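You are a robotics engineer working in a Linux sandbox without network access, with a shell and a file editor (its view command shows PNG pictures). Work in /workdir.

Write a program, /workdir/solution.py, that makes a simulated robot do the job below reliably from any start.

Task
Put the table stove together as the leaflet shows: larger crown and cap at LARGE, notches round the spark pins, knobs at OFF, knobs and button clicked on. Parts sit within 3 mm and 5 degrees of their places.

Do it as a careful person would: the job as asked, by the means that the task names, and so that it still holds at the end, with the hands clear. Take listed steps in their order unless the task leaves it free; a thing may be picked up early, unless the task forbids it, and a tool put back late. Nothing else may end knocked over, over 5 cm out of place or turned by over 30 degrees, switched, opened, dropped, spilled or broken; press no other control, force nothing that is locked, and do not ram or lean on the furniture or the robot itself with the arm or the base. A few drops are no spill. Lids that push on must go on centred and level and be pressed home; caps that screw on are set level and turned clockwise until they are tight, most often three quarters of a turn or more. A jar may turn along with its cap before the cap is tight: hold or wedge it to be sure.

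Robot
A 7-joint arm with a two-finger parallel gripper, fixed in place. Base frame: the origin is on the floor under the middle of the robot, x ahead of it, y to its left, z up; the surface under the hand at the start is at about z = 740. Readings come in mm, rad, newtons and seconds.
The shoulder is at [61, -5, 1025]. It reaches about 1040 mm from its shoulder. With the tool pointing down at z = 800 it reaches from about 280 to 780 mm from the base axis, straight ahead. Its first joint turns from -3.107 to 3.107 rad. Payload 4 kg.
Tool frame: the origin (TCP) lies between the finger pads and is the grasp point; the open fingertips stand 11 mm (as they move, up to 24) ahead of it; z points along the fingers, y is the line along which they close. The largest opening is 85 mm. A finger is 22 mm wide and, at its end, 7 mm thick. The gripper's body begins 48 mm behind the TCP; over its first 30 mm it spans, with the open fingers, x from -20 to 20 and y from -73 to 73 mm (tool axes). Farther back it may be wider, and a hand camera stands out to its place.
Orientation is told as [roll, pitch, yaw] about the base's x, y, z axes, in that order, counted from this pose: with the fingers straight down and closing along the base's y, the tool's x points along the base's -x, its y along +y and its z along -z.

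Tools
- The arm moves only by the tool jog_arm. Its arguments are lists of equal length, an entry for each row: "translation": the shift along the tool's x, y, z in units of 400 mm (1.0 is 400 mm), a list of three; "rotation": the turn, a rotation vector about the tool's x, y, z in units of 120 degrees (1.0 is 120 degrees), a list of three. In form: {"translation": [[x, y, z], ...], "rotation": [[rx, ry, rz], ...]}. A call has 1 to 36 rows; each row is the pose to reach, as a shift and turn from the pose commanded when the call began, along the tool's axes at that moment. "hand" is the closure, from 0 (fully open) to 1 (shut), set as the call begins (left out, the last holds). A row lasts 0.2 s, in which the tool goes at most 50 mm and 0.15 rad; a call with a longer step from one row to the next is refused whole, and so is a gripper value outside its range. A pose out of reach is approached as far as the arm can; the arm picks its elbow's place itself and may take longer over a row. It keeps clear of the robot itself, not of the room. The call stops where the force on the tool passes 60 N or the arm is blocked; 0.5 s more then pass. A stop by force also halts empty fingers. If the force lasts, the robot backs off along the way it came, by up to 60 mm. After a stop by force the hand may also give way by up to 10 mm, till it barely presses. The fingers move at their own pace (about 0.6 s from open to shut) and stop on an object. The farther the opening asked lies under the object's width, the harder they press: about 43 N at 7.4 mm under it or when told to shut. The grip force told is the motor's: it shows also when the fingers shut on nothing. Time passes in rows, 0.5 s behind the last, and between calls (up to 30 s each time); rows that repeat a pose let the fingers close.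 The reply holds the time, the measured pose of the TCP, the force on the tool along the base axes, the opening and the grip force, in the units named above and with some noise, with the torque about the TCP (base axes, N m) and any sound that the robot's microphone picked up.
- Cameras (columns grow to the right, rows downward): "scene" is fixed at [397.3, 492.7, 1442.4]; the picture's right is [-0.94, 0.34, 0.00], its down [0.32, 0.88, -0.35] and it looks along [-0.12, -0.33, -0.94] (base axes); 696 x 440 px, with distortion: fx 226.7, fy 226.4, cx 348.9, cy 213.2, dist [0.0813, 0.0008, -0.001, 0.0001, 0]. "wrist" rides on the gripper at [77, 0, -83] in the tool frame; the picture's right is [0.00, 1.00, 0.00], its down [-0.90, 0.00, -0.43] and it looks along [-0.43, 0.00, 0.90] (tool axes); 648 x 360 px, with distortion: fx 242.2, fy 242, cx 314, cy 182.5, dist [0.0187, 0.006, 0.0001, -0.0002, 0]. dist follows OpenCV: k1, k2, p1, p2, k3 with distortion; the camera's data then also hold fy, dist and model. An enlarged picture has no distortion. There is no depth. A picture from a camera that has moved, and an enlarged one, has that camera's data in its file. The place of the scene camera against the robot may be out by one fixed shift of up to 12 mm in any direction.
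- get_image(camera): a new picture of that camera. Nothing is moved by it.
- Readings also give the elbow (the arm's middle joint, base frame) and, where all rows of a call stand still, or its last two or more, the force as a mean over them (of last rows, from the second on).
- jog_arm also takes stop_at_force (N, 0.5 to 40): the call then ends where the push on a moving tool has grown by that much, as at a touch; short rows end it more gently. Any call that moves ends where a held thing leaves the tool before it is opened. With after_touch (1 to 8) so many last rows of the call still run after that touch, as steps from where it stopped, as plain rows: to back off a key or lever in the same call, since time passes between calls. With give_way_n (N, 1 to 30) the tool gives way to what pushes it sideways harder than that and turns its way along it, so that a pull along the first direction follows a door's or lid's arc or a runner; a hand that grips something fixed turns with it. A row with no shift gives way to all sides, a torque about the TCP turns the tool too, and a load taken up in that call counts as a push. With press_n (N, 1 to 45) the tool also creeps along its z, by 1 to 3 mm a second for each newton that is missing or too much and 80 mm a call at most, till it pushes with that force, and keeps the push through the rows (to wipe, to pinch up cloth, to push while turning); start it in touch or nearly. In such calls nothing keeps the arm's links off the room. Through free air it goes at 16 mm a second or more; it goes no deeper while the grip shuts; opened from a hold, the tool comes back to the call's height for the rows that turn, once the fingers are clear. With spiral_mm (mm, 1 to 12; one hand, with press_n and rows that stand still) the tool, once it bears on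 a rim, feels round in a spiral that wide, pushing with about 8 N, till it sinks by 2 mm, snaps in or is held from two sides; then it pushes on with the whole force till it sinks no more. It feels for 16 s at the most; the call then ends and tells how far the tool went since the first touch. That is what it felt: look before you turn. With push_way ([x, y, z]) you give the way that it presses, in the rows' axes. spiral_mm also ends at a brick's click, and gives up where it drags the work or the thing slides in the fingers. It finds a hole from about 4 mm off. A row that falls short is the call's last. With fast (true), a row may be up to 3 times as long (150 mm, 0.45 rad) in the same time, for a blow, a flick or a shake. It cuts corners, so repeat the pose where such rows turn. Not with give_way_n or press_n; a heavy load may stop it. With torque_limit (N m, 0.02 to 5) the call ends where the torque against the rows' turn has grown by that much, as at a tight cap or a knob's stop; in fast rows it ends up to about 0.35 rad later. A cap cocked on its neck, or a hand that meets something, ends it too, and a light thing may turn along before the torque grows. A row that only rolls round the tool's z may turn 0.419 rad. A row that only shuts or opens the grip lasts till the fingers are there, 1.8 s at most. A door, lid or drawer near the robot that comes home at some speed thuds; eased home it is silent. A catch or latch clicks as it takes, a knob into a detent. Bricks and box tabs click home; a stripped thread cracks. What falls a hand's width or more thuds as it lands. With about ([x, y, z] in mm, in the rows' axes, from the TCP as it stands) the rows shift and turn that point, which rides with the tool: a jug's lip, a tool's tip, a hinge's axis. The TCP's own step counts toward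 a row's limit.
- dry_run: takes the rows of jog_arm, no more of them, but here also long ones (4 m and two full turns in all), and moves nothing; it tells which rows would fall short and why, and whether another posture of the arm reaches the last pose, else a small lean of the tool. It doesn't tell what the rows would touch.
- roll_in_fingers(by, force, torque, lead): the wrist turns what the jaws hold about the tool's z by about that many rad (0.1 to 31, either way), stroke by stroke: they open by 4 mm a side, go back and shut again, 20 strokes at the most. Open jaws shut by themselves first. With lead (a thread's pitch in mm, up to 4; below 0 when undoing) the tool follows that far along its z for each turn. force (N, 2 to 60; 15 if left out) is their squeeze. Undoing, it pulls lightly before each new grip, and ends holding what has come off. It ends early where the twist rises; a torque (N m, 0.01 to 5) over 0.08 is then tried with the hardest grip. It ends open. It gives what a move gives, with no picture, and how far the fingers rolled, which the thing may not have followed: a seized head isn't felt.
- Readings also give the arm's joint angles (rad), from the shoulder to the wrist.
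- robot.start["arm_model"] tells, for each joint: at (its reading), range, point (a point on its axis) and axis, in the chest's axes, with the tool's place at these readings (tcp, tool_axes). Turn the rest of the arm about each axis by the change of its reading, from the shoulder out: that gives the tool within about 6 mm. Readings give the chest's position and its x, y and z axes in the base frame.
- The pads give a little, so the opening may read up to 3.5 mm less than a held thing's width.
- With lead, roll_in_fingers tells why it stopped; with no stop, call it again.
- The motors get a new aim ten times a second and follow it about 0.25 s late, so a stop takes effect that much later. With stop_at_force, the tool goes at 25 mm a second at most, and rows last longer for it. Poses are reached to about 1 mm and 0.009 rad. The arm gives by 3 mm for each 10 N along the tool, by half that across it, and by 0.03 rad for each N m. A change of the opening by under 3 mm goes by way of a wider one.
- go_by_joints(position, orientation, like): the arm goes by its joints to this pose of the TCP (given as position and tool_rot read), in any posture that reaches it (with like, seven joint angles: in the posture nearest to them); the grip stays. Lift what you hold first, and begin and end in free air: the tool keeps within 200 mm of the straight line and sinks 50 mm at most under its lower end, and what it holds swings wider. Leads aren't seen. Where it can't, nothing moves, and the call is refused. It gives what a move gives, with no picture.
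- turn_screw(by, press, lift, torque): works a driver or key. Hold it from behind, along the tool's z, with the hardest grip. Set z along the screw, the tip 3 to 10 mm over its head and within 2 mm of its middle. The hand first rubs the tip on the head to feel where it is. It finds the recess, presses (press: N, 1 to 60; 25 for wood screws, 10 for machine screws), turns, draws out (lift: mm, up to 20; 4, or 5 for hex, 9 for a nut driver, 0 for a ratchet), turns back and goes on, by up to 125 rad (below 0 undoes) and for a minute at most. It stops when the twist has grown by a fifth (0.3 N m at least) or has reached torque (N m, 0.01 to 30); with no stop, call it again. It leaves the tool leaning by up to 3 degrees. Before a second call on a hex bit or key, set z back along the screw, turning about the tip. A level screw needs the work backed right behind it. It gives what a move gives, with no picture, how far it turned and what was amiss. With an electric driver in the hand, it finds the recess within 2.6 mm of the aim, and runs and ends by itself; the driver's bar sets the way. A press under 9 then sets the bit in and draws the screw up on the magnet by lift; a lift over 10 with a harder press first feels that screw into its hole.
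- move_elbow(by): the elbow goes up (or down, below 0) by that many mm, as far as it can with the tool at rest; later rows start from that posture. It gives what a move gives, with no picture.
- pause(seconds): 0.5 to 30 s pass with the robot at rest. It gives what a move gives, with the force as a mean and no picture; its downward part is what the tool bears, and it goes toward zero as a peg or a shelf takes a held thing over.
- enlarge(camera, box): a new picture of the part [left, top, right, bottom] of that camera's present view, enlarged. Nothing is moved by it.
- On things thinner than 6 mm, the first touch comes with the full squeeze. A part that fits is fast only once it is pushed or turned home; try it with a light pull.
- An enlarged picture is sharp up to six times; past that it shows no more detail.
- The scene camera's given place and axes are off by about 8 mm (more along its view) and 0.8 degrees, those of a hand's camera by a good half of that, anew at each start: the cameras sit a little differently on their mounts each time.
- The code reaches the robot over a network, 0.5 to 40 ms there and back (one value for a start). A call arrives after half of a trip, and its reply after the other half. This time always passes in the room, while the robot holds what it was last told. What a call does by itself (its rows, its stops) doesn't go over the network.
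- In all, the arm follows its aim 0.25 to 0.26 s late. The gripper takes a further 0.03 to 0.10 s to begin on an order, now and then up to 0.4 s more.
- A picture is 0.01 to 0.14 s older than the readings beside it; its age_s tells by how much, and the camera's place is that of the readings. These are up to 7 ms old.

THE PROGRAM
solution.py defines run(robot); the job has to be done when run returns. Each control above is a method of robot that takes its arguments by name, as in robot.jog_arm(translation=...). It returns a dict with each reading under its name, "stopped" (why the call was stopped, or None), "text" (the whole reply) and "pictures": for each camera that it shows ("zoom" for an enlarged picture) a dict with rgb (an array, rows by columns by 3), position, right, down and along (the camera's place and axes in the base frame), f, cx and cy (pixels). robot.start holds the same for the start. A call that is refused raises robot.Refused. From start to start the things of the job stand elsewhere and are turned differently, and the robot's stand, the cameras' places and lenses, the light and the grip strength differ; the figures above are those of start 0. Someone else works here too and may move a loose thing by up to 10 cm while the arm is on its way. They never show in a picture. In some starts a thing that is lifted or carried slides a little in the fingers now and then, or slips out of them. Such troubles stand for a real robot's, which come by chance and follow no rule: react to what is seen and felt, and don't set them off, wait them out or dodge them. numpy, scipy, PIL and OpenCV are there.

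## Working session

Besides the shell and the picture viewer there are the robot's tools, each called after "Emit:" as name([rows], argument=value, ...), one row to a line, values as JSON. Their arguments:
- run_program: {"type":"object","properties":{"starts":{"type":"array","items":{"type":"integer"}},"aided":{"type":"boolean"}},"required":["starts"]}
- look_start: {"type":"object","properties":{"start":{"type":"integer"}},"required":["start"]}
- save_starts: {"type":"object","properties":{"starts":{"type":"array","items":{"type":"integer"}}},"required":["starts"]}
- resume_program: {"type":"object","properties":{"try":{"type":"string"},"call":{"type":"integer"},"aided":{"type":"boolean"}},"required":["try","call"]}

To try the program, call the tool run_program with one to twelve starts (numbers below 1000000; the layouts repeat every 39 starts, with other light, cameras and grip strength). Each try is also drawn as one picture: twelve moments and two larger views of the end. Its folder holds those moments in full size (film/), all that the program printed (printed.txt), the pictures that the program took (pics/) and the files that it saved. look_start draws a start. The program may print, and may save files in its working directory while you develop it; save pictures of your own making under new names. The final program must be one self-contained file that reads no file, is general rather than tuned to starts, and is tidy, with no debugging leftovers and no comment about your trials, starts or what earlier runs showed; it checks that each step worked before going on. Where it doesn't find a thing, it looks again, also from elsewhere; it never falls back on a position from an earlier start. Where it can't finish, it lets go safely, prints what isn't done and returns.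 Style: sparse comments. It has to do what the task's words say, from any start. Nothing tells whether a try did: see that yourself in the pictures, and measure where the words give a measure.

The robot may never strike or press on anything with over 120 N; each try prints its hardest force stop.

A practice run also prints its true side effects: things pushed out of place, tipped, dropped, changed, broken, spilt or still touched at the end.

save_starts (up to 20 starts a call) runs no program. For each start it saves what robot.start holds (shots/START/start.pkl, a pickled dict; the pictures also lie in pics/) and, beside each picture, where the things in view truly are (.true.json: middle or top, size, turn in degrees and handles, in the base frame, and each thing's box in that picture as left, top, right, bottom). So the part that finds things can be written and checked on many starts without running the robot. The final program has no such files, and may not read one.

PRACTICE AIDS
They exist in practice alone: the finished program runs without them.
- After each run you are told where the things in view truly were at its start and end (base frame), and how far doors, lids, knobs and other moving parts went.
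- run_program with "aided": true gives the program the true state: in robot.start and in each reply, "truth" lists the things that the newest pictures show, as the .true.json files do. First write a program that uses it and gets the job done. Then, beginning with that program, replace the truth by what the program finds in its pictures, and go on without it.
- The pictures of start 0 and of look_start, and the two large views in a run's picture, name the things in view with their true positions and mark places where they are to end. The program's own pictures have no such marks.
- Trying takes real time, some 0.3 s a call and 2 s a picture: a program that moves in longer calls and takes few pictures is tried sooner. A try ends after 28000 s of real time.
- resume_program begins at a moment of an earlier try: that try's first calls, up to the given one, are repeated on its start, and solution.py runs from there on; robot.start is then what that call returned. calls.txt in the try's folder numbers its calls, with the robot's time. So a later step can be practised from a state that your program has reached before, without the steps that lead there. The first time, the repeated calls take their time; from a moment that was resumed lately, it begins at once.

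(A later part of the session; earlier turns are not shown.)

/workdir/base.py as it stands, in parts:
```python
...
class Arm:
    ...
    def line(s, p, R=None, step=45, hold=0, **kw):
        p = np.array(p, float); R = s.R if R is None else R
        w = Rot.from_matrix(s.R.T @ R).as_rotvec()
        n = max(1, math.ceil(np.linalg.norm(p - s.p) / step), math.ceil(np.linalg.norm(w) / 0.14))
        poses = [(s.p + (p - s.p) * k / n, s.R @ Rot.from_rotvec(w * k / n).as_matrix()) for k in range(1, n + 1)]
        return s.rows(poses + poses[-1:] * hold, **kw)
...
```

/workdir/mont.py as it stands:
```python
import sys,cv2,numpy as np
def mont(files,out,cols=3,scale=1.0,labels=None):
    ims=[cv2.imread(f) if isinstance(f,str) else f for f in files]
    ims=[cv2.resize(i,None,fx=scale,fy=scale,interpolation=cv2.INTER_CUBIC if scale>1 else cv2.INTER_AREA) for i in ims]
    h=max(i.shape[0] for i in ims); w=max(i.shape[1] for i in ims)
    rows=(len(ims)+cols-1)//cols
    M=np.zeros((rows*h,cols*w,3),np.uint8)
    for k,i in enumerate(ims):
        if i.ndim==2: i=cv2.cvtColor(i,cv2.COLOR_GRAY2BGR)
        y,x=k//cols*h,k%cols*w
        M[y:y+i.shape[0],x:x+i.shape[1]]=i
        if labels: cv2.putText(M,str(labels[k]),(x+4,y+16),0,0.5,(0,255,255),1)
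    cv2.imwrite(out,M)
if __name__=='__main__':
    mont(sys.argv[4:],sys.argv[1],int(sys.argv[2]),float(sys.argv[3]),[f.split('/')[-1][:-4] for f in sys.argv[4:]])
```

Emit:
run_program(starts=[0,6,22,37], aided=true)

```text
start 0: the program ran to its end; ended at 53 s after 49 calls; force stops 0; side effects: none; picture: runs/008_start0/film.png
truly, at the start (base frame, mm): table stove middle [445.0, 84.0, 780.0], turned -89.0 degrees; drip pan middle [361.0, 550.0, 751.0], turned -90.0 degrees; large notched crown middle [698.0, 349.0, 750.0], turned -27.0 degrees; large flame cap middle [493.0, 377.0, 750.0], turned -90.0 degrees; square pan support middle [541.0, 527.0, 767.0], turned -90.0 degrees; knob bezel middle [405.0, 370.0, 753.0], turned -90.0 degrees; drip pan middle [352.0, -405.0, 751.0], turned 39.0 degrees; small notched crown middle [673.0, -226.0, 750.0], turned 169.0 degrees; small flame cap middle [539.0, -224.0, 750.0], turned -122.0 degrees; square pan support middle [540.0, -364.0, 767.0], turned -89.0 degrees; knob bezel middle [403.0, -208.0, 753.0], turned -89.0 degrees; pointer knob middle [410.0, 433.0, 756.0], turned -148.0 degrees; pointer knob middle [344.0, -210.0, 756.0], turned 75.0 degrees; spark button middle [414.0, -276.0, 751.0], turned 110.0 degrees; small burner tray middle [464.0, -313.0, 745.0], turned -89.0 degrees; stove leaflet middle [774.0, 68.0, 873.0], turned -85.0 degrees
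truly, at the end (base frame, mm): table stove middle [445.0, 84.0, 780.0], turned -89.0 degrees; drip pan middle [361.0, 550.0, 751.0], turned -90.0 degrees; large notched crown middle [698.0, 349.0, 750.0], turned -27.0 degrees; large flame cap middle [493.0, 377.0, 750.0], turned -90.0 degrees; square pan support middle [541.0, 527.0, 767.0], turned -90.0 degrees; knob bezel middle [405.0, 370.0, 753.0], turned -90.0 degrees; drip pan middle [352.0, -405.0, 751.0], turned 39.0 degrees; small notched crown middle [673.0, -226.0, 750.0], turned 169.0 degrees; small flame cap middle [539.0, -224.0, 750.0], turned -122.0 degrees; square pan support middle [540.0, -364.0, 767.0], turned -89.0 degrees; knob bezel middle [403.0, -208.0, 753.0], turned -89.0 degrees; pointer knob middle [410.0, 433.0, 756.0], turned -148.0 degrees; pointer knob middle [344.0, -210.0, 756.0], turned 75.0 degrees; spark button middle [414.0, -276.0, 751.0], turned 110.0 degrees

start 6: the program ran to its end; ended at 51 s after 49 calls; force stops 0; side effects: none; picture: runs/008_start6/film.png
truly, at the start (base frame, mm): table stove middle [410.0, 382.0, 780.0], turned -45.0 degrees; drip pan middle [8.0, 644.0, 751.0], turned -45.0 degrees; large notched crown middle [350.0, 766.0, 750.0], turned 15.0 degrees; large flame cap middle [172.0, 643.0, 750.0], turned -155.0 degrees; square pan support middle [99.0, 821.0, 766.0], turned -34.0 degrees; knob bezel middle [166.0, 548.0, 753.0], turned -45.0 degrees; drip pan middle [672.0, -21.0, 751.0], turned -45.0 degrees; small notched crown middle [771.0, 335.0, 750.0], turned -44.0 degrees; small flame cap middle [680.0, 242.0, 750.0], turned 124.0 degrees; square pan support middle [783.0, 123.0, 767.0], turned -45.0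 degrees; knob bezel middle [576.0, 138.0, 753.0], turned -45.0 degrees; pointer knob middle [76.0, 530.0, 756.0], turned -133.0 degrees; pointer knob middle [528.0, 90.0, 756.0], turned -15.0 degrees; spark button middle [569.0, 51.0, 751.0], turned 84.0 degrees
truly, at the end (base frame, mm): table stove middle [410.0, 382.0, 780.0], turned -45.0 degrees; drip pan middle [8.0, 644.0, 751.0], turned -45.0 degrees; large notched crown middle [350.0, 766.0, 750.0], turned 15.0 degrees; large flame cap middle [172.0, 643.0, 750.0], turned -155.0 degrees; square pan support middle [99.0, 821.0, 766.0], turned -34.0 degrees; knob bezel middle [166.0, 548.0, 753.0], turned -45.0 degrees; drip pan middle [672.0, -21.0, 751.0], turned -45.0 degrees; small notched crown middle [771.0, 335.0, 750.0], turned -44.0 degrees; small flame cap middle [680.0, 242.0, 750.0], turned 124.0 degrees; square pan support middle [783.0, 123.0, 767.0], turned -45.0 degrees; knob bezel middle [576.0, 138.0, 753.0], turned -45.0 degrees; pointer knob middle [76.0, 530.0, 756.0], turned -133.0 degrees; pointer knob middle [528.0, 90.0, 756.0], turned -15.0 degrees; spark button middle [569.0, 51.0, 751.0], turned 84.0 degrees

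start 22: the program ran to its end; ended at 52 s after 49 calls; force stops 0; side effects: none; picture: runs/008_start22/film.png
truly, at the start (base frame, mm): table stove middle [297.0, 484.0, 780.0], turned -46.0 degrees; drip pan middle [-134.0, 715.0, 751.0], turned -45.0 degrees; large notched crown middle [242.0, 821.0, 750.0], turned 39.0 degrees; large flame cap middle [82.0, 686.0, 750.0], turned -45.0 degrees; square pan support middle [10.0, 826.0, 767.0], turned -45.0 degrees; knob bezel middle [25.0, 619.0, 753.0], turned -45.0 degrees; drip pan middle [546.0, 65.0, 751.0], turned 86.0 degrees; small notched crown middle [560.0, 355.0, 754.0], turned 162.0 degrees; small flame cap middle [502.0, 266.0, 750.0], turned -45.0 degrees; square pan support middle [702.0, 304.0, 766.0], turned 133.0 degrees; knob bezel middle [435.0, 209.0, 753.0], turned -45.0 degrees; pointer knob middle [-23.0, 668.0, 756.0], turned 5.0 degrees; pointer knob middle [347.0, 101.0, 752.0], turned 45.0 degrees; spark button middle [472.0, 158.0, 751.0], turned -12.0 degrees; small burner tray middle [552.0, 177.0, 745.0], turned -45.0 degrees
truly, at the end (base frame, mm): table stove middle [297.0, 484.0, 780.0], turned -46.0 degrees; drip pan middle [-134.0, 715.0, 751.0], turned -45.0 degrees; large notched crown middle [242.0, 821.0, 750.0], turned 39.0 degrees; large flame cap middle [82.0, 686.0, 750.0], turned -45.0 degrees; square pan support middle [10.0, 826.0, 767.0], turned -45.0 degrees; knob bezel middle [25.0, 619.0, 753.0], turned -45.0 degrees; drip pan middle [546.0, 65.0, 751.0], turned 86.0 degrees; small notched crown middle [560.0, 355.0, 754.0], turned 162.0 degrees; small flame cap middle [502.0, 266.0, 750.0], turned -45.0 degrees; square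 pan support middle [702.0, 304.0, 766.0], turned 133.0 degrees; knob bezel middle [435.0, 209.0, 753.0], turned -45.0 degrees; pointer knob middle [-23.0, 668.0, 756.0], turned 5.0 degrees; pointer knob middle [347.0, 101.0, 752.0], turned 45.0 degrees; spark button middle [472.0, 158.0, 751.0], turned -12.0 degrees; stove leaflet middle [497.0, 671.0, 873.0], turned -42.0 degrees

start 37: the program ran to its end; ended at 55 s after 49 calls; force stops 0; side effects: none; picture: runs/008_start37/film.png
truly, at the start (base frame, mm): table stove middle [415.0, 30.0, 780.0], turned -89.0 degrees; drip pan middle [289.0, 513.0, 751.0], turned -14.0 degrees; large notched crown middle [530.0, 319.0, 754.0], turned 160.0 degrees; large flame cap middle [425.0, 328.0, 750.0], turned -89.0 degrees; square pan support middle [485.0, 542.0, 766.0], turned 82.0 degrees; knob bezel middle [338.0, 319.0, 753.0], turned -89.0 degrees; drip pan middle [311.0, -440.0, 751.0], turned -90.0 degrees; small notched crown middle [631.0, -255.0, 750.0], turned 151.0 degrees; small flame cap middle [443.0, -267.0, 750.0], turned -90.0 degrees; square pan support middle [498.0, -476.0, 766.0], turned -83.0 degrees; knob bezel middle [355.0, -260.0, 753.0], turned -90.0 degrees; pointer knob middle [226.0, 131.0, 752.0], turned -4.0 degrees; pointer knob middle [277.0, -277.0, 756.0], turned -142.0 degrees; spark button middle [339.0, -342.0, 751.0], turned -60.0 degrees; small burner tray middle [415.0, -365.0, 745.0], turned -90.0 degrees
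truly, at the end (base frame, mm): table stove middle [415.0, 30.0, 780.0], turned -89.0 degrees; drip pan middle [289.0, 513.0, 751.0], turned -14.0 degrees; large notched crown middle [530.0, 319.0, 754.0], turned 160.0 degrees; large flame cap middle [425.0, 328.0, 750.0], turned -89.0 degrees; square pan support middle [485.0, 542.0, 766.0], turned 82.0 degrees; knob bezel middle [338.0, 319.0, 753.0], turned -89.0 degrees; drip pan middle [311.0, -440.0, 751.0], turned -90.0 degrees; small notched crown middle [631.0, -255.0, 750.0], turned 151.0 degrees; small flame cap middle [443.0, -267.0, 750.0], turned -90.0 degrees; square pan support middle [498.0, -476.0, 766.0], turned -83.0 degrees; knob bezel middle [355.0, -260.0, 753.0], turned -90.0 degrees; pointer knob middle [226.0, 131.0, 752.0], turned -4.0 degrees; pointer knob middle [277.0, -277.0, 756.0], turned -142.0 degrees; spark button middle [339.0, -342.0, 751.0], turned -60.0 degrees
```

```bash
ls /workdir/runs /workdir/runs/*start22; cat /workdir/runs/*start22/printed.txt
```

```text
/workdir/runs:
002_start1
004_start0
005_start0
006_start0
007_start0
008_start0
008_start22
008_start37
008_start6

/workdir/runs/008_start22:
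calls.txt
film
film.png
pics
printed.txt
solution.py
views.pkl
```

```bash
cd /workdir; python3 -c "
from mont import mont
import cv2,glob
F=sorted(glob.glob('runs/008_start22/pics/*.png'))[2:]
L=[f[-13:-4] for f in F]
mont(F,'v/m1.png',3,1.0,L)
"
```

```text
(no output)
```

View /workdir/v/m1.png

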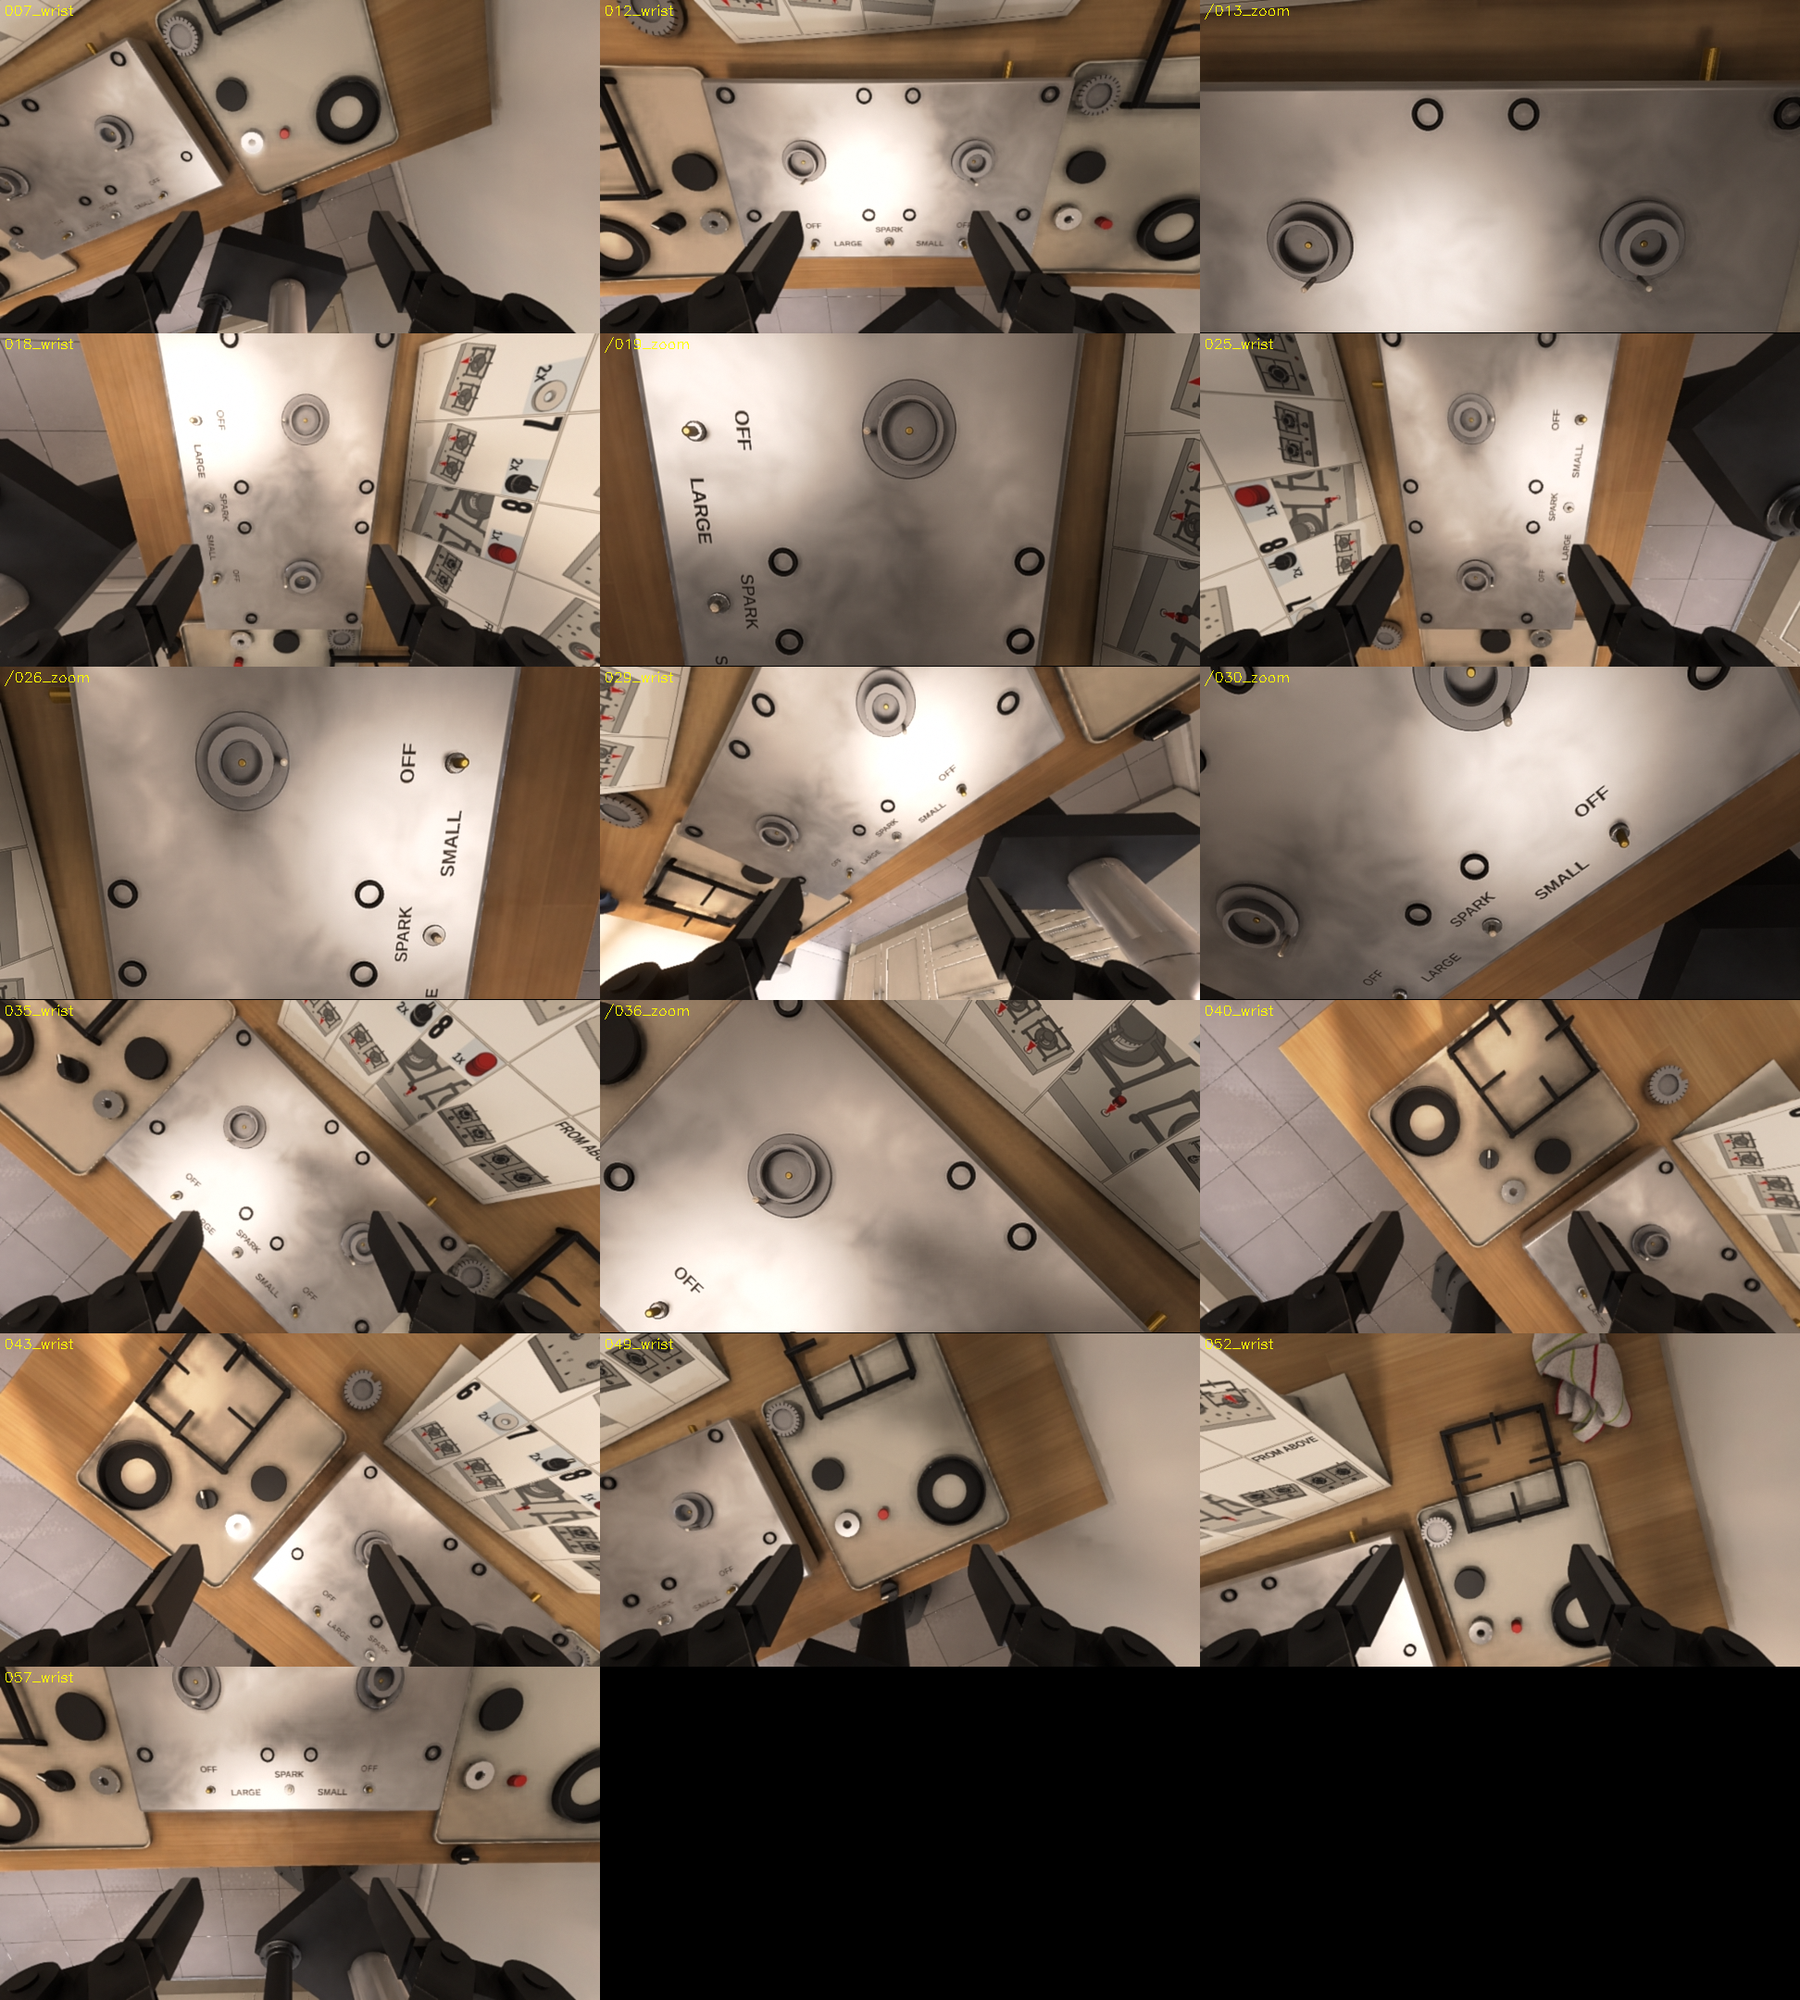

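```bash
cd /workdir; cat > vis0.py <<'E'
import math, pickle, json
import numpy as np, cv2
from scipy.spatial.transform import Rotation as Rot
from scipy.optimize import least_squares
from scipy.ndimage import map_coordinates, gaussian_filter1d
np.set_printoptions(precision=3,suppress=True,linewidth=170)
def rv(w): return Rot.from_rotvec(w).as_matrix()
class View:
    def __init__(s,pic,mount=np.zeros(6)):
        s.pic=pic; s.rgb=np.asarray(pic['rgb']); s.gray=cv2.GaussianBlur(s.rgb.astype(np.float32).mean(2),(0,0),0.6)
        A=np.array([pic['right'],pic['down'],pic['along']],float).T
        U,_,V=np.linalg.svd(A); s.A0=U@V; s.C0=np.array(pic['position'],float)
        s.f=np.array([pic['f'],pic.get('fy',pic['f'])]); s.c=np.array([pic['cx'],pic['cy']]); s.k=pic.get('dist')
        s.set(mount)
    def set(s,m):
        s.C=s.C0+s.A0@m[:3]; s.A=s.A0@rv(m[3:6])
    def project(s,P):
        d=(np.asarray(P,float)-s.C)@s.A
        x,y=d[...,0]/d[...,2],d[...,1]/d[...,2]
        if s.k is not None:
            k=s.k; r2=x*x+y*y; g=1+k[0]*r2+k[1]*r2*r2
            x,y=x*g+2*k[2]*x*y+k[3]*(r2+2*x*x),y*g+k[2]*(r2+2*y*y)+2*k[3]*x*y
        return np.stack([x,y],-1)*s.f+s.c
    def ortho(s,c,half,res,yaw=0,R=None):
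        g=np.arange(-half,half+1e-6,res); X,Y=np.meshgrid(g,-g)
        R=rv([0,0,yaw]) if R is None else R
        P=np.array(c)+X[...,None]*R[:,0]+Y[...,None]*R[:,1]
        uv=s.project(P).astype(np.float32)
        return cv2.remap(s.rgb,uv[...,0],uv[...,1],cv2.INTER_CUBIC)
def outline(profile,C,th,outer=True):
    pr=np.array(profile,float); e=np.stack([np.cos(th),np.sin(th),0*th],1)
    k=(pr[None,:,0]-(e@C)[:,None])/(C[2]-pr[None,:,1])
    i=k.argmax(1) if outer else k.argmin(1)
    P=e*pr[i,0][:,None]; P[:,2]=pr[i,1]
    return P,np.stack([-e[:,1],e[:,0],0*th],1),i
def measure(v,P,T,pol,L):
    uv=v.project(P); t=v.project(P+0.1*T)-uv; t/=np.linalg.norm(t,axis=1)[:,None]
    n=np.stack([-t[:,1],t[:,0]],1)
    s=np.arange(-L-1,L+1.01,0.5); q=uv[:,None]+s[None,:,None]*n[:,None]
    h,w=v.gray.shape; ok=(q[...,0].min(1)>1)&(q[...,0].max(1)<w-2)&(q[...,1].min(1)>1)&(q[...,1].max(1)<h-2)
    I=map_coordinates(v.gray,[q[...,1],q[...,0]],order=1,mode='nearest')
    g=gaussian_filter1d(I,1.0,axis=1,order=1)*2
    g=g*pol if pol else np.abs(g)
    i=g[:,2:-2].argmax(1)+2; k=np.arange(len(P)); a,b,c=g[k,i-1],g[k,i],g[k,i+1]
    d=s[i]+0.5*np.clip(0.5*(a-c)/np.minimum(a-2*b+c,-1e-6),-1,1)
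    return uv+d[:,None]*n,n,b*ok,d
def loadpic(f,mount=np.zeros(6)):
    p=json.load(open(f[:-4]+'.json')); p['rgb']=cv2.imread(f)[...,::-1].copy(); return View(p,mount)
def draw(v,sets,scale=2,crop=None):
    im=cv2.resize(v.rgb[...,::-1].copy(),None,fx=scale,fy=scale,interpolation=cv2.INTER_CUBIC)
    for k,P in enumerate(sets):
        for u in v.project(P):
            if np.all(np.abs(u)<5000): cv2.circle(im,tuple(((u+.5)*scale*16-8).astype(int).tolist()),10,[(0,0,255),(0,255,0),(255,0,255),(255,255,0),(0,255,255)][k%5],-1,cv2.LINE_AA,4)
    return im
E
cat > ba0.py <<'E'
from vis0 import *
from mont import mont
st,out=pickle.load(open('runs/008_start0/views.pkl','rb'))
V=[View(list(r['pictures'].values())[0]) for t,l,r in out if t.startswith('cal')]
c=st['centre'][:2]+[820]
ims=[V[i].ortho(c,230,0.5,math.radians(st['yaw']))[...,::-1].copy() for i in (0,2)]
for im in ims:
    for k in range(-200,201,20):
        cv2.line(im,(460+2*k,0),(460+2*k,920),(0,0,255) if k%100==0 else (255,150,0),1); cv2.line(im,(0,460+2*k),(920,460+2*k),(0,0,255) if k%100==0 else (255,150,0),1)
mont([i[160:760] for i in ims],'v/m1.png',2)
E
python3 ba0.py
```

```text
(no output)
```

View /workdir/v/m1.png

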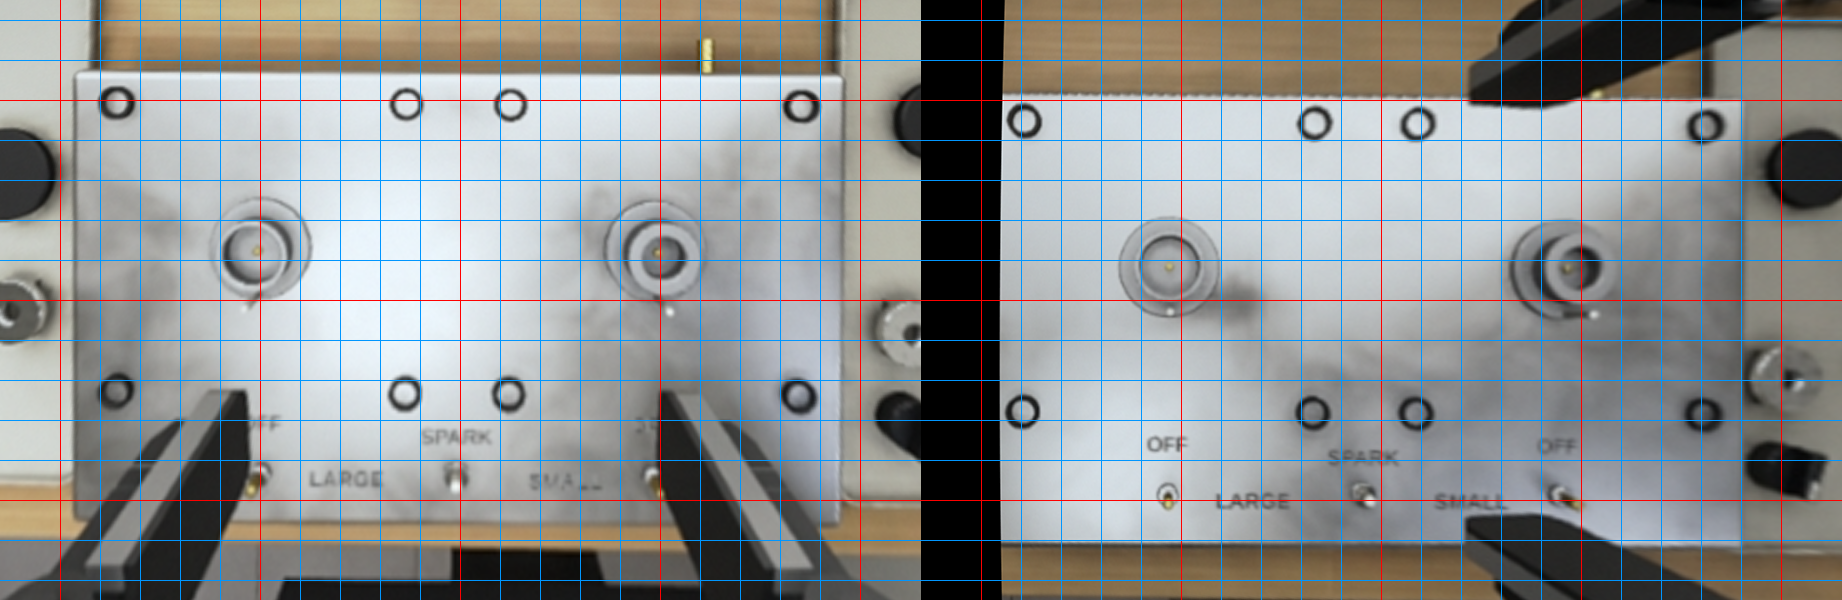

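```bash
cd /workdir; cat > ba1.py <<'E'
from vis0 import *
from mont import mont
import sys
def ringcentres(v,c,yaw,rings,z):
    im=v.ortho([c[0],c[1],z+2],260,0.5,yaw).astype(np.float32).mean(2)
    g=np.arange(-28,29)*0.5; r=np.hypot(*np.meshgrid(g,g))
    K=np.where((r>6.5)&(r<10),-1.,0.); K[(r<5.5)|((r>11)&(r<14))]=1; K[K>0]/=(K>0).sum(); K[K<0]/=(K<0).sum()
    S=cv2.filter2D(np.log(im+10),-1,K.astype(np.float32))
    out=[]
    for x,y in rings:
        i,j=int(520-2*y),int(520+2*x); W=S[i-30:i+30,j-30:j+30]; a,b=np.unravel_index(W.argmax(),W.shape)
        out.append(((j-30+b-520)/2,-(i-30+a-520)/2,W.max()))
    return np.array(out)
for s in (0,6,22,37):
    st,out=pickle.load(open(f'runs/008_start{s}/views.pkl','rb'))
    V=[View(list(r['pictures'].values())[0]) for t,l,r in out if t.startswith('cal') or t=='front']
    c=np.array(st['centre'][:2]+[0]); yaw=math.radians(st['yaw']); Rs=rv([0,0,yaw])
    rings=np.array([(x,y) for x in (-197,-30,30,197) for y in (-62,104)],float)
    th=np.linspace(0,2*np.pi,24,endpoint=False)
    obs=[]
    prof=[(10,0),(10,4.5)]
    for vi,v in enumerate(V):
        rc=ringcentres(v,c,yaw,rings,780)
        for k,(x,y,sc) in enumerate(rc):
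            if sc<0.45: continue
            o=c+Rs@[x,y,780]
            for L in (3,2):
                P,T,_=outline(prof,v.C-o,th)
                q,n,g,d=measure(v,P+o,T,0,L)
                if (g>3).mean()<0.9: break
                f=lambda p: ((v.project(P*[p[2],p[2],1]+o+[p[0],p[1],0])-q)*n).sum(1)
                r=least_squares(f,[0,0,1],loss='soft_l1',f_scale=0.3); o=o+[r.x[0],r.x[1],0]
            else:
                if np.std(r.fun)<0.45: obs.append((vi,k,v.project(o+[0,0,2.25]),r.x[2]*10))
    print(s,len(obs),'radius',np.mean([o[3] for o in obs]))
    def f(p):
        for v in V: v.set(p[:6])
        return np.concatenate([V[vi].project(c+Rs@[*p[7+2*k:9+2*k],p[6]+2.25])-uv for vi,k,uv,_ in obs])
    r=least_squares(f,np.r_[np.zeros(6),780,rings.ravel()],loss='soft_l1',f_scale=0.3,x_scale=np.r_[1,1,1,.003,.003,.003,np.ones(17)])
    print('mount',r.x[:3],np.degrees(r.x[3:6]),'z',r.x[6],'rms',np.std(r.fun)); Q=r.x[7:].reshape(8,2); m=Q.mean(0); print(m); 
    a=math.atan2(*(Q[6:].mean(0)-Q[:2].mean(0))[::-1]); print(math.degrees(a),((Q-m)@rv([0,0,a])[:2,:2]).T)
    F=r.fun.reshape(-1,2); vi=np.array([o[0] for o in obs])
    print(np.array([F[vi==i].mean(0) for i in range(len(V)) if (vi==i).any()]).T)
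    pickle.dump((r.x[:6],c+Rs@[m[0],m[1],r.x[6]],yaw+a),open(f'v/cal{s}.pkl','wb'))
E
python3 ba1.py
```

```text
0 49 radius 9.254051161737559
mount [ 1.818 -3.865 -7.943] [-0.443 -0.041 -0.164] z 793.881785916465 rms 0.11596776258325114
[ 0.223 19.476]
-0.19937230497449615 [[-191.03  -191.042  -29.057  -28.96    28.988   28.997  191.092  191.013]
 [ -81.006   81.049  -81.055   81.013  -81.065   81.02   -80.992   81.036]]
[[ 0.101 -0.011  0.11  -0.232  0.088 -0.177  0.072 -0.043  0.131  0.003 -0.026]
 [ 0.075 -0.011  0.047 -0.136  0.103  0.02   0.061 -0.233  0.024 -0.058 -0.006]]
6 40 radius 9.811055882250189
mount [ 1.127 -0.8    3.311] [ 0.104  0.192 -0.099] z 794.333800278962 rms 0.12396486632403568
[-0.135 20.05 ]
0.024127184007348434 [[-191.464 -191.377  -29.107  -29.009   28.971   29.085  191.303  191.599]
 [ -81.114   81.236  -81.226   81.114  -81.239   81.107  -81.02    81.142]]
[[ 0.028 -0.088  0.151 -0.059  0.138 -0.068  0.026 -0.152  0.203 -0.027  0.159]
 [ 0.11   0.023  0.116 -0.105  0.029 -0.048  0.048 -0.046  0.058 -0.082  0.085]]
22 39 radius 9.695074936225986
mount [1.309 1.034 3.933] [0.222 0.451 0.064] z 794.6983900209065 rms 0.19952088602759535
[-0.631 19.536]
0.3623141010737089 [[-190.866 -190.618  -28.957  -28.826   28.96    28.998  190.707  190.602]
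 [ -80.822   80.93   -80.904   80.803  -80.957   80.842  -80.806   80.914]]
[[-0.03  -0.149  0.159 -0.042 -0.025 -0.342  0.131  0.051  0.196  0.4    0.154]
 [ 0.205  0.243  0.009 -0.422  0.055 -0.137  0.145 -0.135  0.028  0.19  -0.14 ]]
37 41 radius 9.654915046574352
mount [-3.578  0.521  2.545] [ 0.12   0.112 -0.234] z 794.6934968462223 rms 0.18447252787313215
[-0.637 20.576]
0.15435184693086423 [[-190.582 -190.701  -28.858  -28.903   29.056   28.987  190.605  190.396]
 [ -80.923   80.907  -80.773   80.804  -80.79    80.791  -80.851   80.835]]
[[ 0.187  0.068 -0.002 -0.297  0.115 -0.242  0.191  0.011  0.123  0.01  -0.244]
 [-0.083 -0.421  0.001 -0.092  0.173  0.13   0.133 -0.217  0.063  0.083 -0.276]]
```

```bash
cd /workdir; cat >> ba1.py <<'E'
    RG=np.array([(x,y) for x in (-191,-29,29,191) for y in (-61,101)],float)
    for mode in range(4):
        def f(p):
            for v in V: v.set(p[:6])
            Rs2=rv([0,0,yaw+p[9]]); o=[]
            for vi,k,uv,_ in obs:
                v=V[vi]; u=v.project(c+p[6:9]+Rs2@[*RG[k],2.25])
                if mode>=1: u=u+(p[10:12] if v.k is None else 0)
                if mode>=2: u=v.c+(u-v.c)*(1+p[12])
                if mode>=3 and v.k is not None: u=v.c+(u-v.c)*(1+p[13]*(((u-v.c)/v.f)**2).sum())
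                o.append(u-uv)
            return np.r_[np.concatenate(o),p[10:]*1e-3]
        r=least_squares(f,np.r_[np.zeros(6),0,0,794,0,0,0,0,0],loss='soft_l1',f_scale=0.3,x_scale=np.r_[1,1,1,.003,.003,.003,1,1,1,.003,1,1,.003,.003])
        print('  mode',mode,r.x[:3],np.degrees(r.x[3:6]),r.x[6:],'rms',np.std(r.fun).round(3))
E
python3 ba1.py | grep -e mode -e radius
```

```text
0 49 radius 9.254051161737559
  mode 0 [ 1.81  -3.836 -7.889] [-0.441 -0.041 -0.17 ] [ -0.538  -0.16  793.922  -0.003   0.      0.      0.      0.   ] rms 0.117
  mode 1 [ 2.111 -3.473 -8.032] [-0.405 -0.067 -0.185] [ -0.552  -0.178 794.095  -0.003   0.35    0.253   0.      0.   ] rms 0.074
  mode 2 [ 2.105 -3.446 -7.917] [-0.4   -0.066 -0.185] [ -0.552  -0.178 794.108  -0.003   0.349   0.25   -0.      0.   ] rms 0.074
  mode 3 [ 2.101 -3.454 -7.993] [-0.402 -0.065 -0.187] [ -0.551  -0.178 794.115  -0.003   0.348   0.247  -0.      0.   ] rms 0.073
6 40 radius 9.811055882250189
  mode 0 [ 1.159 -0.526  3.628] [ 0.131  0.184 -0.11 ] [ -0.142   0.049 794.678   0.      0.      0.      0.      0.   ] rms 0.141
  mode 1 [ 1.507 -0.134  3.489] [ 0.17   0.153 -0.139] [ -0.146   0.013 794.842   0.001   0.349   0.272   0.      0.   ] rms 0.112
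  mode 2 [ 1.519 -0.206  3.126] [ 0.156  0.151 -0.14 ] [ -0.145   0.013 794.806   0.001   0.353   0.286   0.001   0.   ] rms 0.112
  mode 3 [ 1.523 -0.201  3.167] [ 0.157  0.151 -0.14 ] [ -0.145   0.012 794.806   0.001   0.354   0.287   0.001  -0.   ] rms 0.112
22 39 radius 9.695074936225986
  mode 0 [1.286 0.951 3.722] [0.221 0.458 0.108] [ -0.657   0.029 794.425   0.005   0.      0.      0.      0.   ] rms 0.212
  mode 1 [1.741 1.483 3.606] [0.272 0.402 0.106] [ -0.663  -0.023 794.554   0.005   0.331   0.499   0.      0.   ] rms 0.17
  mode 2 [1.757 1.728 4.425] [0.314 0.4   0.105] [ -0.667  -0.021 794.675   0.005   0.336   0.472  -0.003   0.   ] rms 0.166
  mode 3 [1.756 1.729 4.405] [0.314 0.4   0.105] [ -0.667  -0.021 794.675   0.005   0.336   0.471  -0.003   0.   ] rms 0.166
37 41 radius 9.654915046574352
  mode 0 [-3.768  0.269  2.244] [ 0.098  0.149 -0.199] [  0.642   0.546 794.32    0.002   0.      0.      0.      0.   ] rms 0.195
  mode 1 [-3.32   0.586  2.11 ] [ 0.129  0.107 -0.246] [  0.601   0.539 794.486   0.003   0.492   0.191   0.      0.   ] rms 0.162
  mode 2 [-3.317  0.544  1.959] [ 0.122  0.107 -0.245] [  0.601   0.539 794.466   0.003   0.492   0.196   0.001   0.   ] rms 0.162
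  mode 3 [-3.36   0.53   1.664] [ 0.118  0.114 -0.247] [  0.604   0.538 794.476   0.003   0.49    0.19    0.001   0.001] rms 0.16
```

```bash
cd /workdir; sed -i "s/s.c=np.array(\[pic\['cx'\],pic\['cy'\]\]);/s.c=np.array([pic['cx'],pic['cy']])-0.5;/" vis0.py; python3 ba1.py | grep -e "mode [01]"; cat > geo.py <<'E'
from vis0 import *
from mont import mont
m,o,yaw=pickle.load(open('v/cal0.pkl','rb')); Rs=rv([0,0,yaw]); o=o-Rs@[0,20,0]
print(m,o,yaw)
def L(n,run='007'): return loadpic(f'runs/{run}_start0/pics/{n:03d}_zoom.png',m)
def S(x,y,z): return o+Rs@[x,y,z]
def side(v,c,half=40,res=0.1,zr=(-8,32)):
    # view rectified on the upright plane through c that faces the camera
    d=v.C-c; d[2]=0; d/=np.linalg.norm(d); e=np.array([-d[1],d[0],0])
    X,Z=np.meshgrid(np.arange(-half,half,res),np.arange(zr[1],zr[0],-res))
    uv=v.project(c+X[...,None]*e+Z[...,None]*[0,0,1]).astype(np.float32)
    im=cv2.remap(v.rgb,uv[...,0],uv[...,1],cv2.INTER_CUBIC)[...,::-1].copy()
    im=(255*(im/255.)**0.6).astype(np.uint8); g=im.copy()
    for x in range(-int(half)//5*5,int(half)+1,5): cv2.line(g,(int((x+half)/res),0),(int((x+half)/res),2000),(0,0,255) if x%10==0 else (255,150,0),1)
    for z in range(zr[0]//5*5,zr[1]+1,5): cv2.line(g,(0,int((zr[1]-z)/res)),(3000,int((zr[1]-z)/res)),(0,0,255) if z%10==0 else (255,150,0),1); cv2.putText(im,str(z),(0,int((zr[1]-z)/res)),0,.5,(0,0,255),2)
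    return cv2.addWeighted(im,.6,g,.4,0)
if __name__=='__main__':
    mont([side(L(27),S(-110,20,0)),side(L(39),S(110,20,0)),side(L(51),S(-110,-105,0)),side(L(62),S(0,-105,0)),side(L(153),S(-191,101,0)),side(L(35,'005'),S(-110,-105,0))],'v/m1.png',2)
E
python3 geo.py
```

```text
  mode 0 [ 1.674 -3.723 -7.937] [-0.353 -0.09  -0.178] [ -0.558  -0.17  794.073  -0.003   0.      0.      0.      0.   ] rms 0.092
  mode 1 [ 1.578 -3.96  -7.877] [-0.376 -0.08  -0.179] [ -0.546  -0.166 793.998  -0.003  -0.088  -0.202   0.      0.   ] rms 0.08
  mode 0 [ 1.118 -0.346  3.57 ] [ 0.225  0.126 -0.135] [ -0.156   0.006 794.837   0.001   0.      0.      0.      0.   ] rms 0.104
  mode 1 [ 1.011 -0.535  3.629] [ 0.207  0.137 -0.129] [ -0.151   0.019 794.77    0.001  -0.091  -0.154   0.      0.   ] rms 0.097
  mode 0 [1.332 1.007 3.771] [0.305 0.379 0.107] [ -0.665  -0.013 794.452   0.006   0.      0.      0.      0.   ] rms 0.191
  mode 1 [1.235 1.074 3.796] [0.311 0.387 0.121] [ -0.669  -0.015 794.43    0.005  -0.109   0.086   0.      0.   ] rms 0.189
  mode 0 [-3.825  0.331  2.291] [ 0.181  0.087 -0.219] [  0.588   0.578 794.367   0.003   0.      0.      0.      0.   ] rms 0.174
  mode 1 [-3.802  0.114  2.276] [ 0.16   0.089 -0.234] [  0.602   0.558 794.383   0.003   0.066  -0.26    0.      0.   ] rms 0.165
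[ 1.69  -3.77  -8.036 -0.006 -0.002 -0.003] [444.44   83.815 793.98 ] -1.5567946983110927
```

View /workdir/v/m1.png

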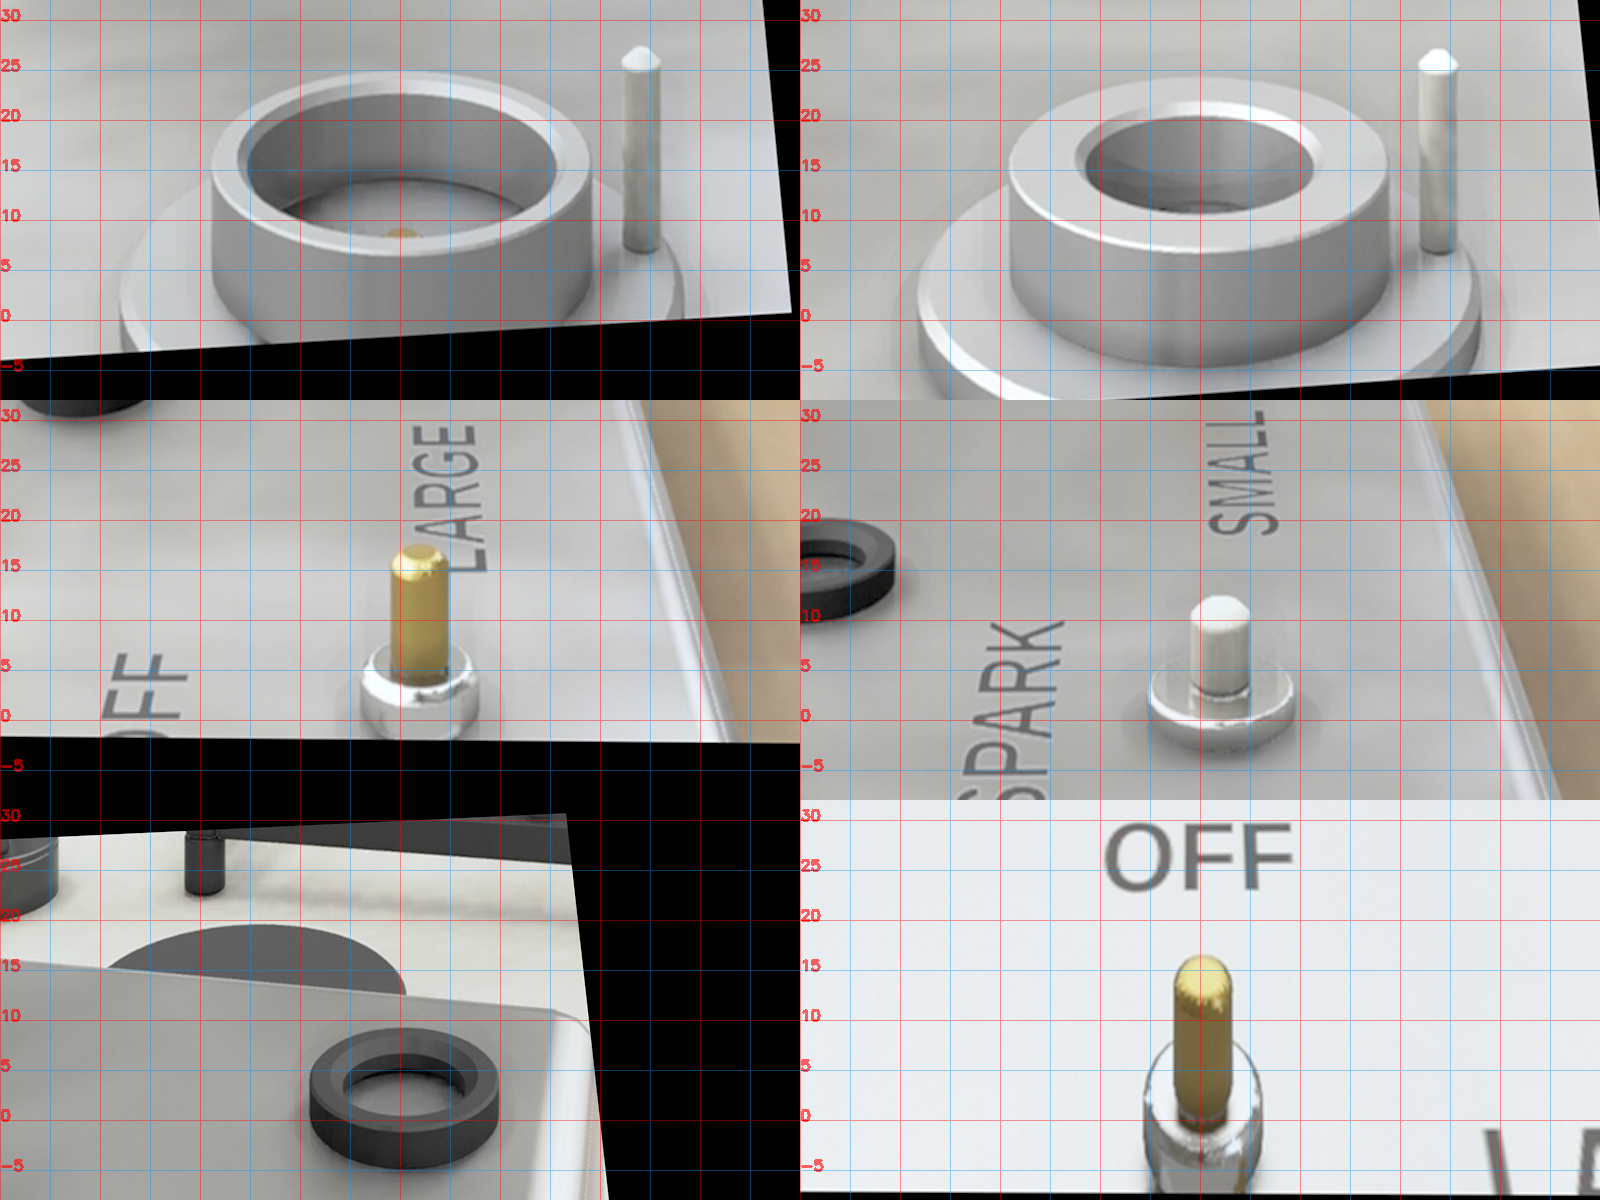

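```bash
cd /workdir; sed -i 's/prof=\[(10,0),(10,4.5)\]/prof=[(9.5,0),(9.5,4)]/; s/2\.25/2.0/g; s/x,y,780\]/x,y,794]/; s/rings,780/rings,794/; s/(-197,-30,30,197) for y in (-62,104)/(-191,-29,29,191) for y in (-61,101)/' ba1.py; python3 ba1.py | grep -e "mode [01]"; cat > geo2.py <<'E'
from geo import *
def top(v,c,half=40,res=0.1,yaw=0):
    im=v.ortho(c,half,res,yaw)[...,::-1].copy(); im=(255*(im/255.)**0.6).astype(np.uint8); g=im.copy()
    st=5 if half<50 else 10
    for x in range(-half,half+1,st):
        col=(0,0,255) if x%(2*st)==0 else (255,150,0); k=int((x+half)/res)
        cv2.line(g,(k,0),(k,2000),col,1); cv2.line(g,(0,k),(2000,k),col,1)
    return cv2.addWeighted(im,.7,g,.3,0)
def fitcirc(Vs,o,prof,outer=True,Ls=(12,6,3,3),scale=True):
    th=np.linspace(0,2*np.pi,90,endpoint=False); o=np.array(o,float); k=1
    for L in Ls:
        M=[]
        for v in Vs:
            P,T,_=outline(np.array(prof)*[k,1],v.C-o,th,outer); q,n,g,d=measure(v,P+o,T,0,L); M.append((v,P[g>2]/[k,k,1],q[g>2],n[g>2]))
        f=lambda p: np.r_[np.concatenate([((v.project(P*[p[3],p[3],1]+p[:3])-q)*n).sum(1) for v,P,q,n in M]),(p[2]-o[2])*(0.01 if len(Vs)>1 else 100)]
        r=least_squares(f,[*o,k],loss='cauchy',f_scale=0.4); o=r.x[:3]; k=r.x[3]
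    print('fit',o,'R',k*prof[0][0],'med',np.median(np.abs(r.fun)).round(2)); return o
if __name__=='__main__':
    cap=fitcirc([L(69),L(75)],[539,-224,743.6],[(26,4),(26,10.5),(25,11.5)])
    bez=fitcirc([L(81),L(87),L(99)],[403,-208,751],[(20,0),(20,5)])
    kn=fitcirc([L(93),L(99)],[344,-210,743.6],[(16.5,0),(16.5,14)])
    bt=fitcirc([L(105),L(111)],[414,-276,743.6],[(9,0),(9,12.5),(7.5,14)])
    pan=fitcirc([L(117),L(123),L(130)],[352,-405,743.6],[(56,0),(56,14)])
    fitcirc([L(117),L(123),L(130)],pan,[(29,0),(29,1.5)],False)
    cr=fitcirc([L(143)],[673,-226,740],[(24,8),(24,20)])
    cl=fitcirc([L(149)],[698,349,740],[(28,8),(28,20)])
    mont([side(L(75),cap),side(L(87),bez),side(L(99),kn),side(L(111),bt),side(L(149),np.array([698,349,740.])),side(L(123),pan,80,0.2,(-40,40))],'v/m1.png',2)
    mont([top(L(143),cr+[0,0,20],30,0.1,math.radians(169)),top(L(93),kn+[0,0,25],30,0.1,math.radians(75)),top(L(81),bez+[0,0,5],30,0.1),top(L(117),pan+[0,0,14],60,0.2),top(L(130),[540,-364,768],100,1/3,math.radians(-89)),top(L(130),[540,-364,790],100,1/3,math.radians(-89))],'v/m2.png',3)
E
python3 geo2.py
```

```text
  mode 0 [ 1.687 -3.731 -7.942] [-0.354 -0.091 -0.18 ] [ -0.554  -0.172 794.341  -0.003   0.      0.      0.      0.   ] rms 0.093
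  mode 1 [ 1.585 -4.001 -7.873] [-0.38  -0.081 -0.183] [ -0.541  -0.163 794.254  -0.003  -0.077  -0.216   0.      0.   ] rms 0.081
  mode 0 [ 1.193 -0.383  3.509] [ 0.215  0.112 -0.166] [ -0.151   0.01  795.151   0.001   0.      0.      0.      0.   ] rms 0.101
  mode 1 [ 1.097 -0.557  3.561] [ 0.199  0.122 -0.164] [ -0.146   0.023 795.091   0.001  -0.085  -0.139   0.      0.   ] rms 0.095
  mode 0 [1.362 0.987 3.757] [0.301 0.374 0.096] [ -0.659  -0.015 794.727   0.006   0.      0.      0.      0.   ] rms 0.189
  mode 1 [1.292 1.052 3.775] [0.307 0.38  0.108] [ -0.663  -0.017 794.707   0.006  -0.092   0.084   0.      0.   ] rms 0.188
  mode 0 [-3.826  0.337  2.269] [ 0.181  0.088 -0.223] [  0.599   0.573 794.657   0.003   0.      0.      0.      0.   ] rms 0.175
  mode 1 [-3.809  0.114  2.252] [ 0.16   0.091 -0.242] [  0.619   0.56  794.671   0.003   0.074  -0.265   0.      0.   ] rms 0.166
[ 1.701 -3.783 -8.053 -0.006 -0.002 -0.003] [444.445  83.812 794.239] -1.5567553190302756
fit [ 538.253 -223.705  743.302] R 25.946902057920894 med 0.17
fit [ 401.987 -208.141  750.523] R 20.325109988774017 med 0.54
fit [ 343.113 -209.723  743.644] R 16.41496915663808 med 0.19
fit [ 413.81  -276.387  743.447] R 8.930749825754722 med 0.27
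fit [ 350.945 -405.558  743.425] R 56.729934922553056 med 0.31
fit [ 351.    -405.534  744.465] R 28.814926016352658 med 0.18
fit [ 672.715 -225.615  740.   ] R 24.209930025049164 med 1.04
fit [697.491 347.21  740.   ] R 28.664253239596324 med 0.15
```

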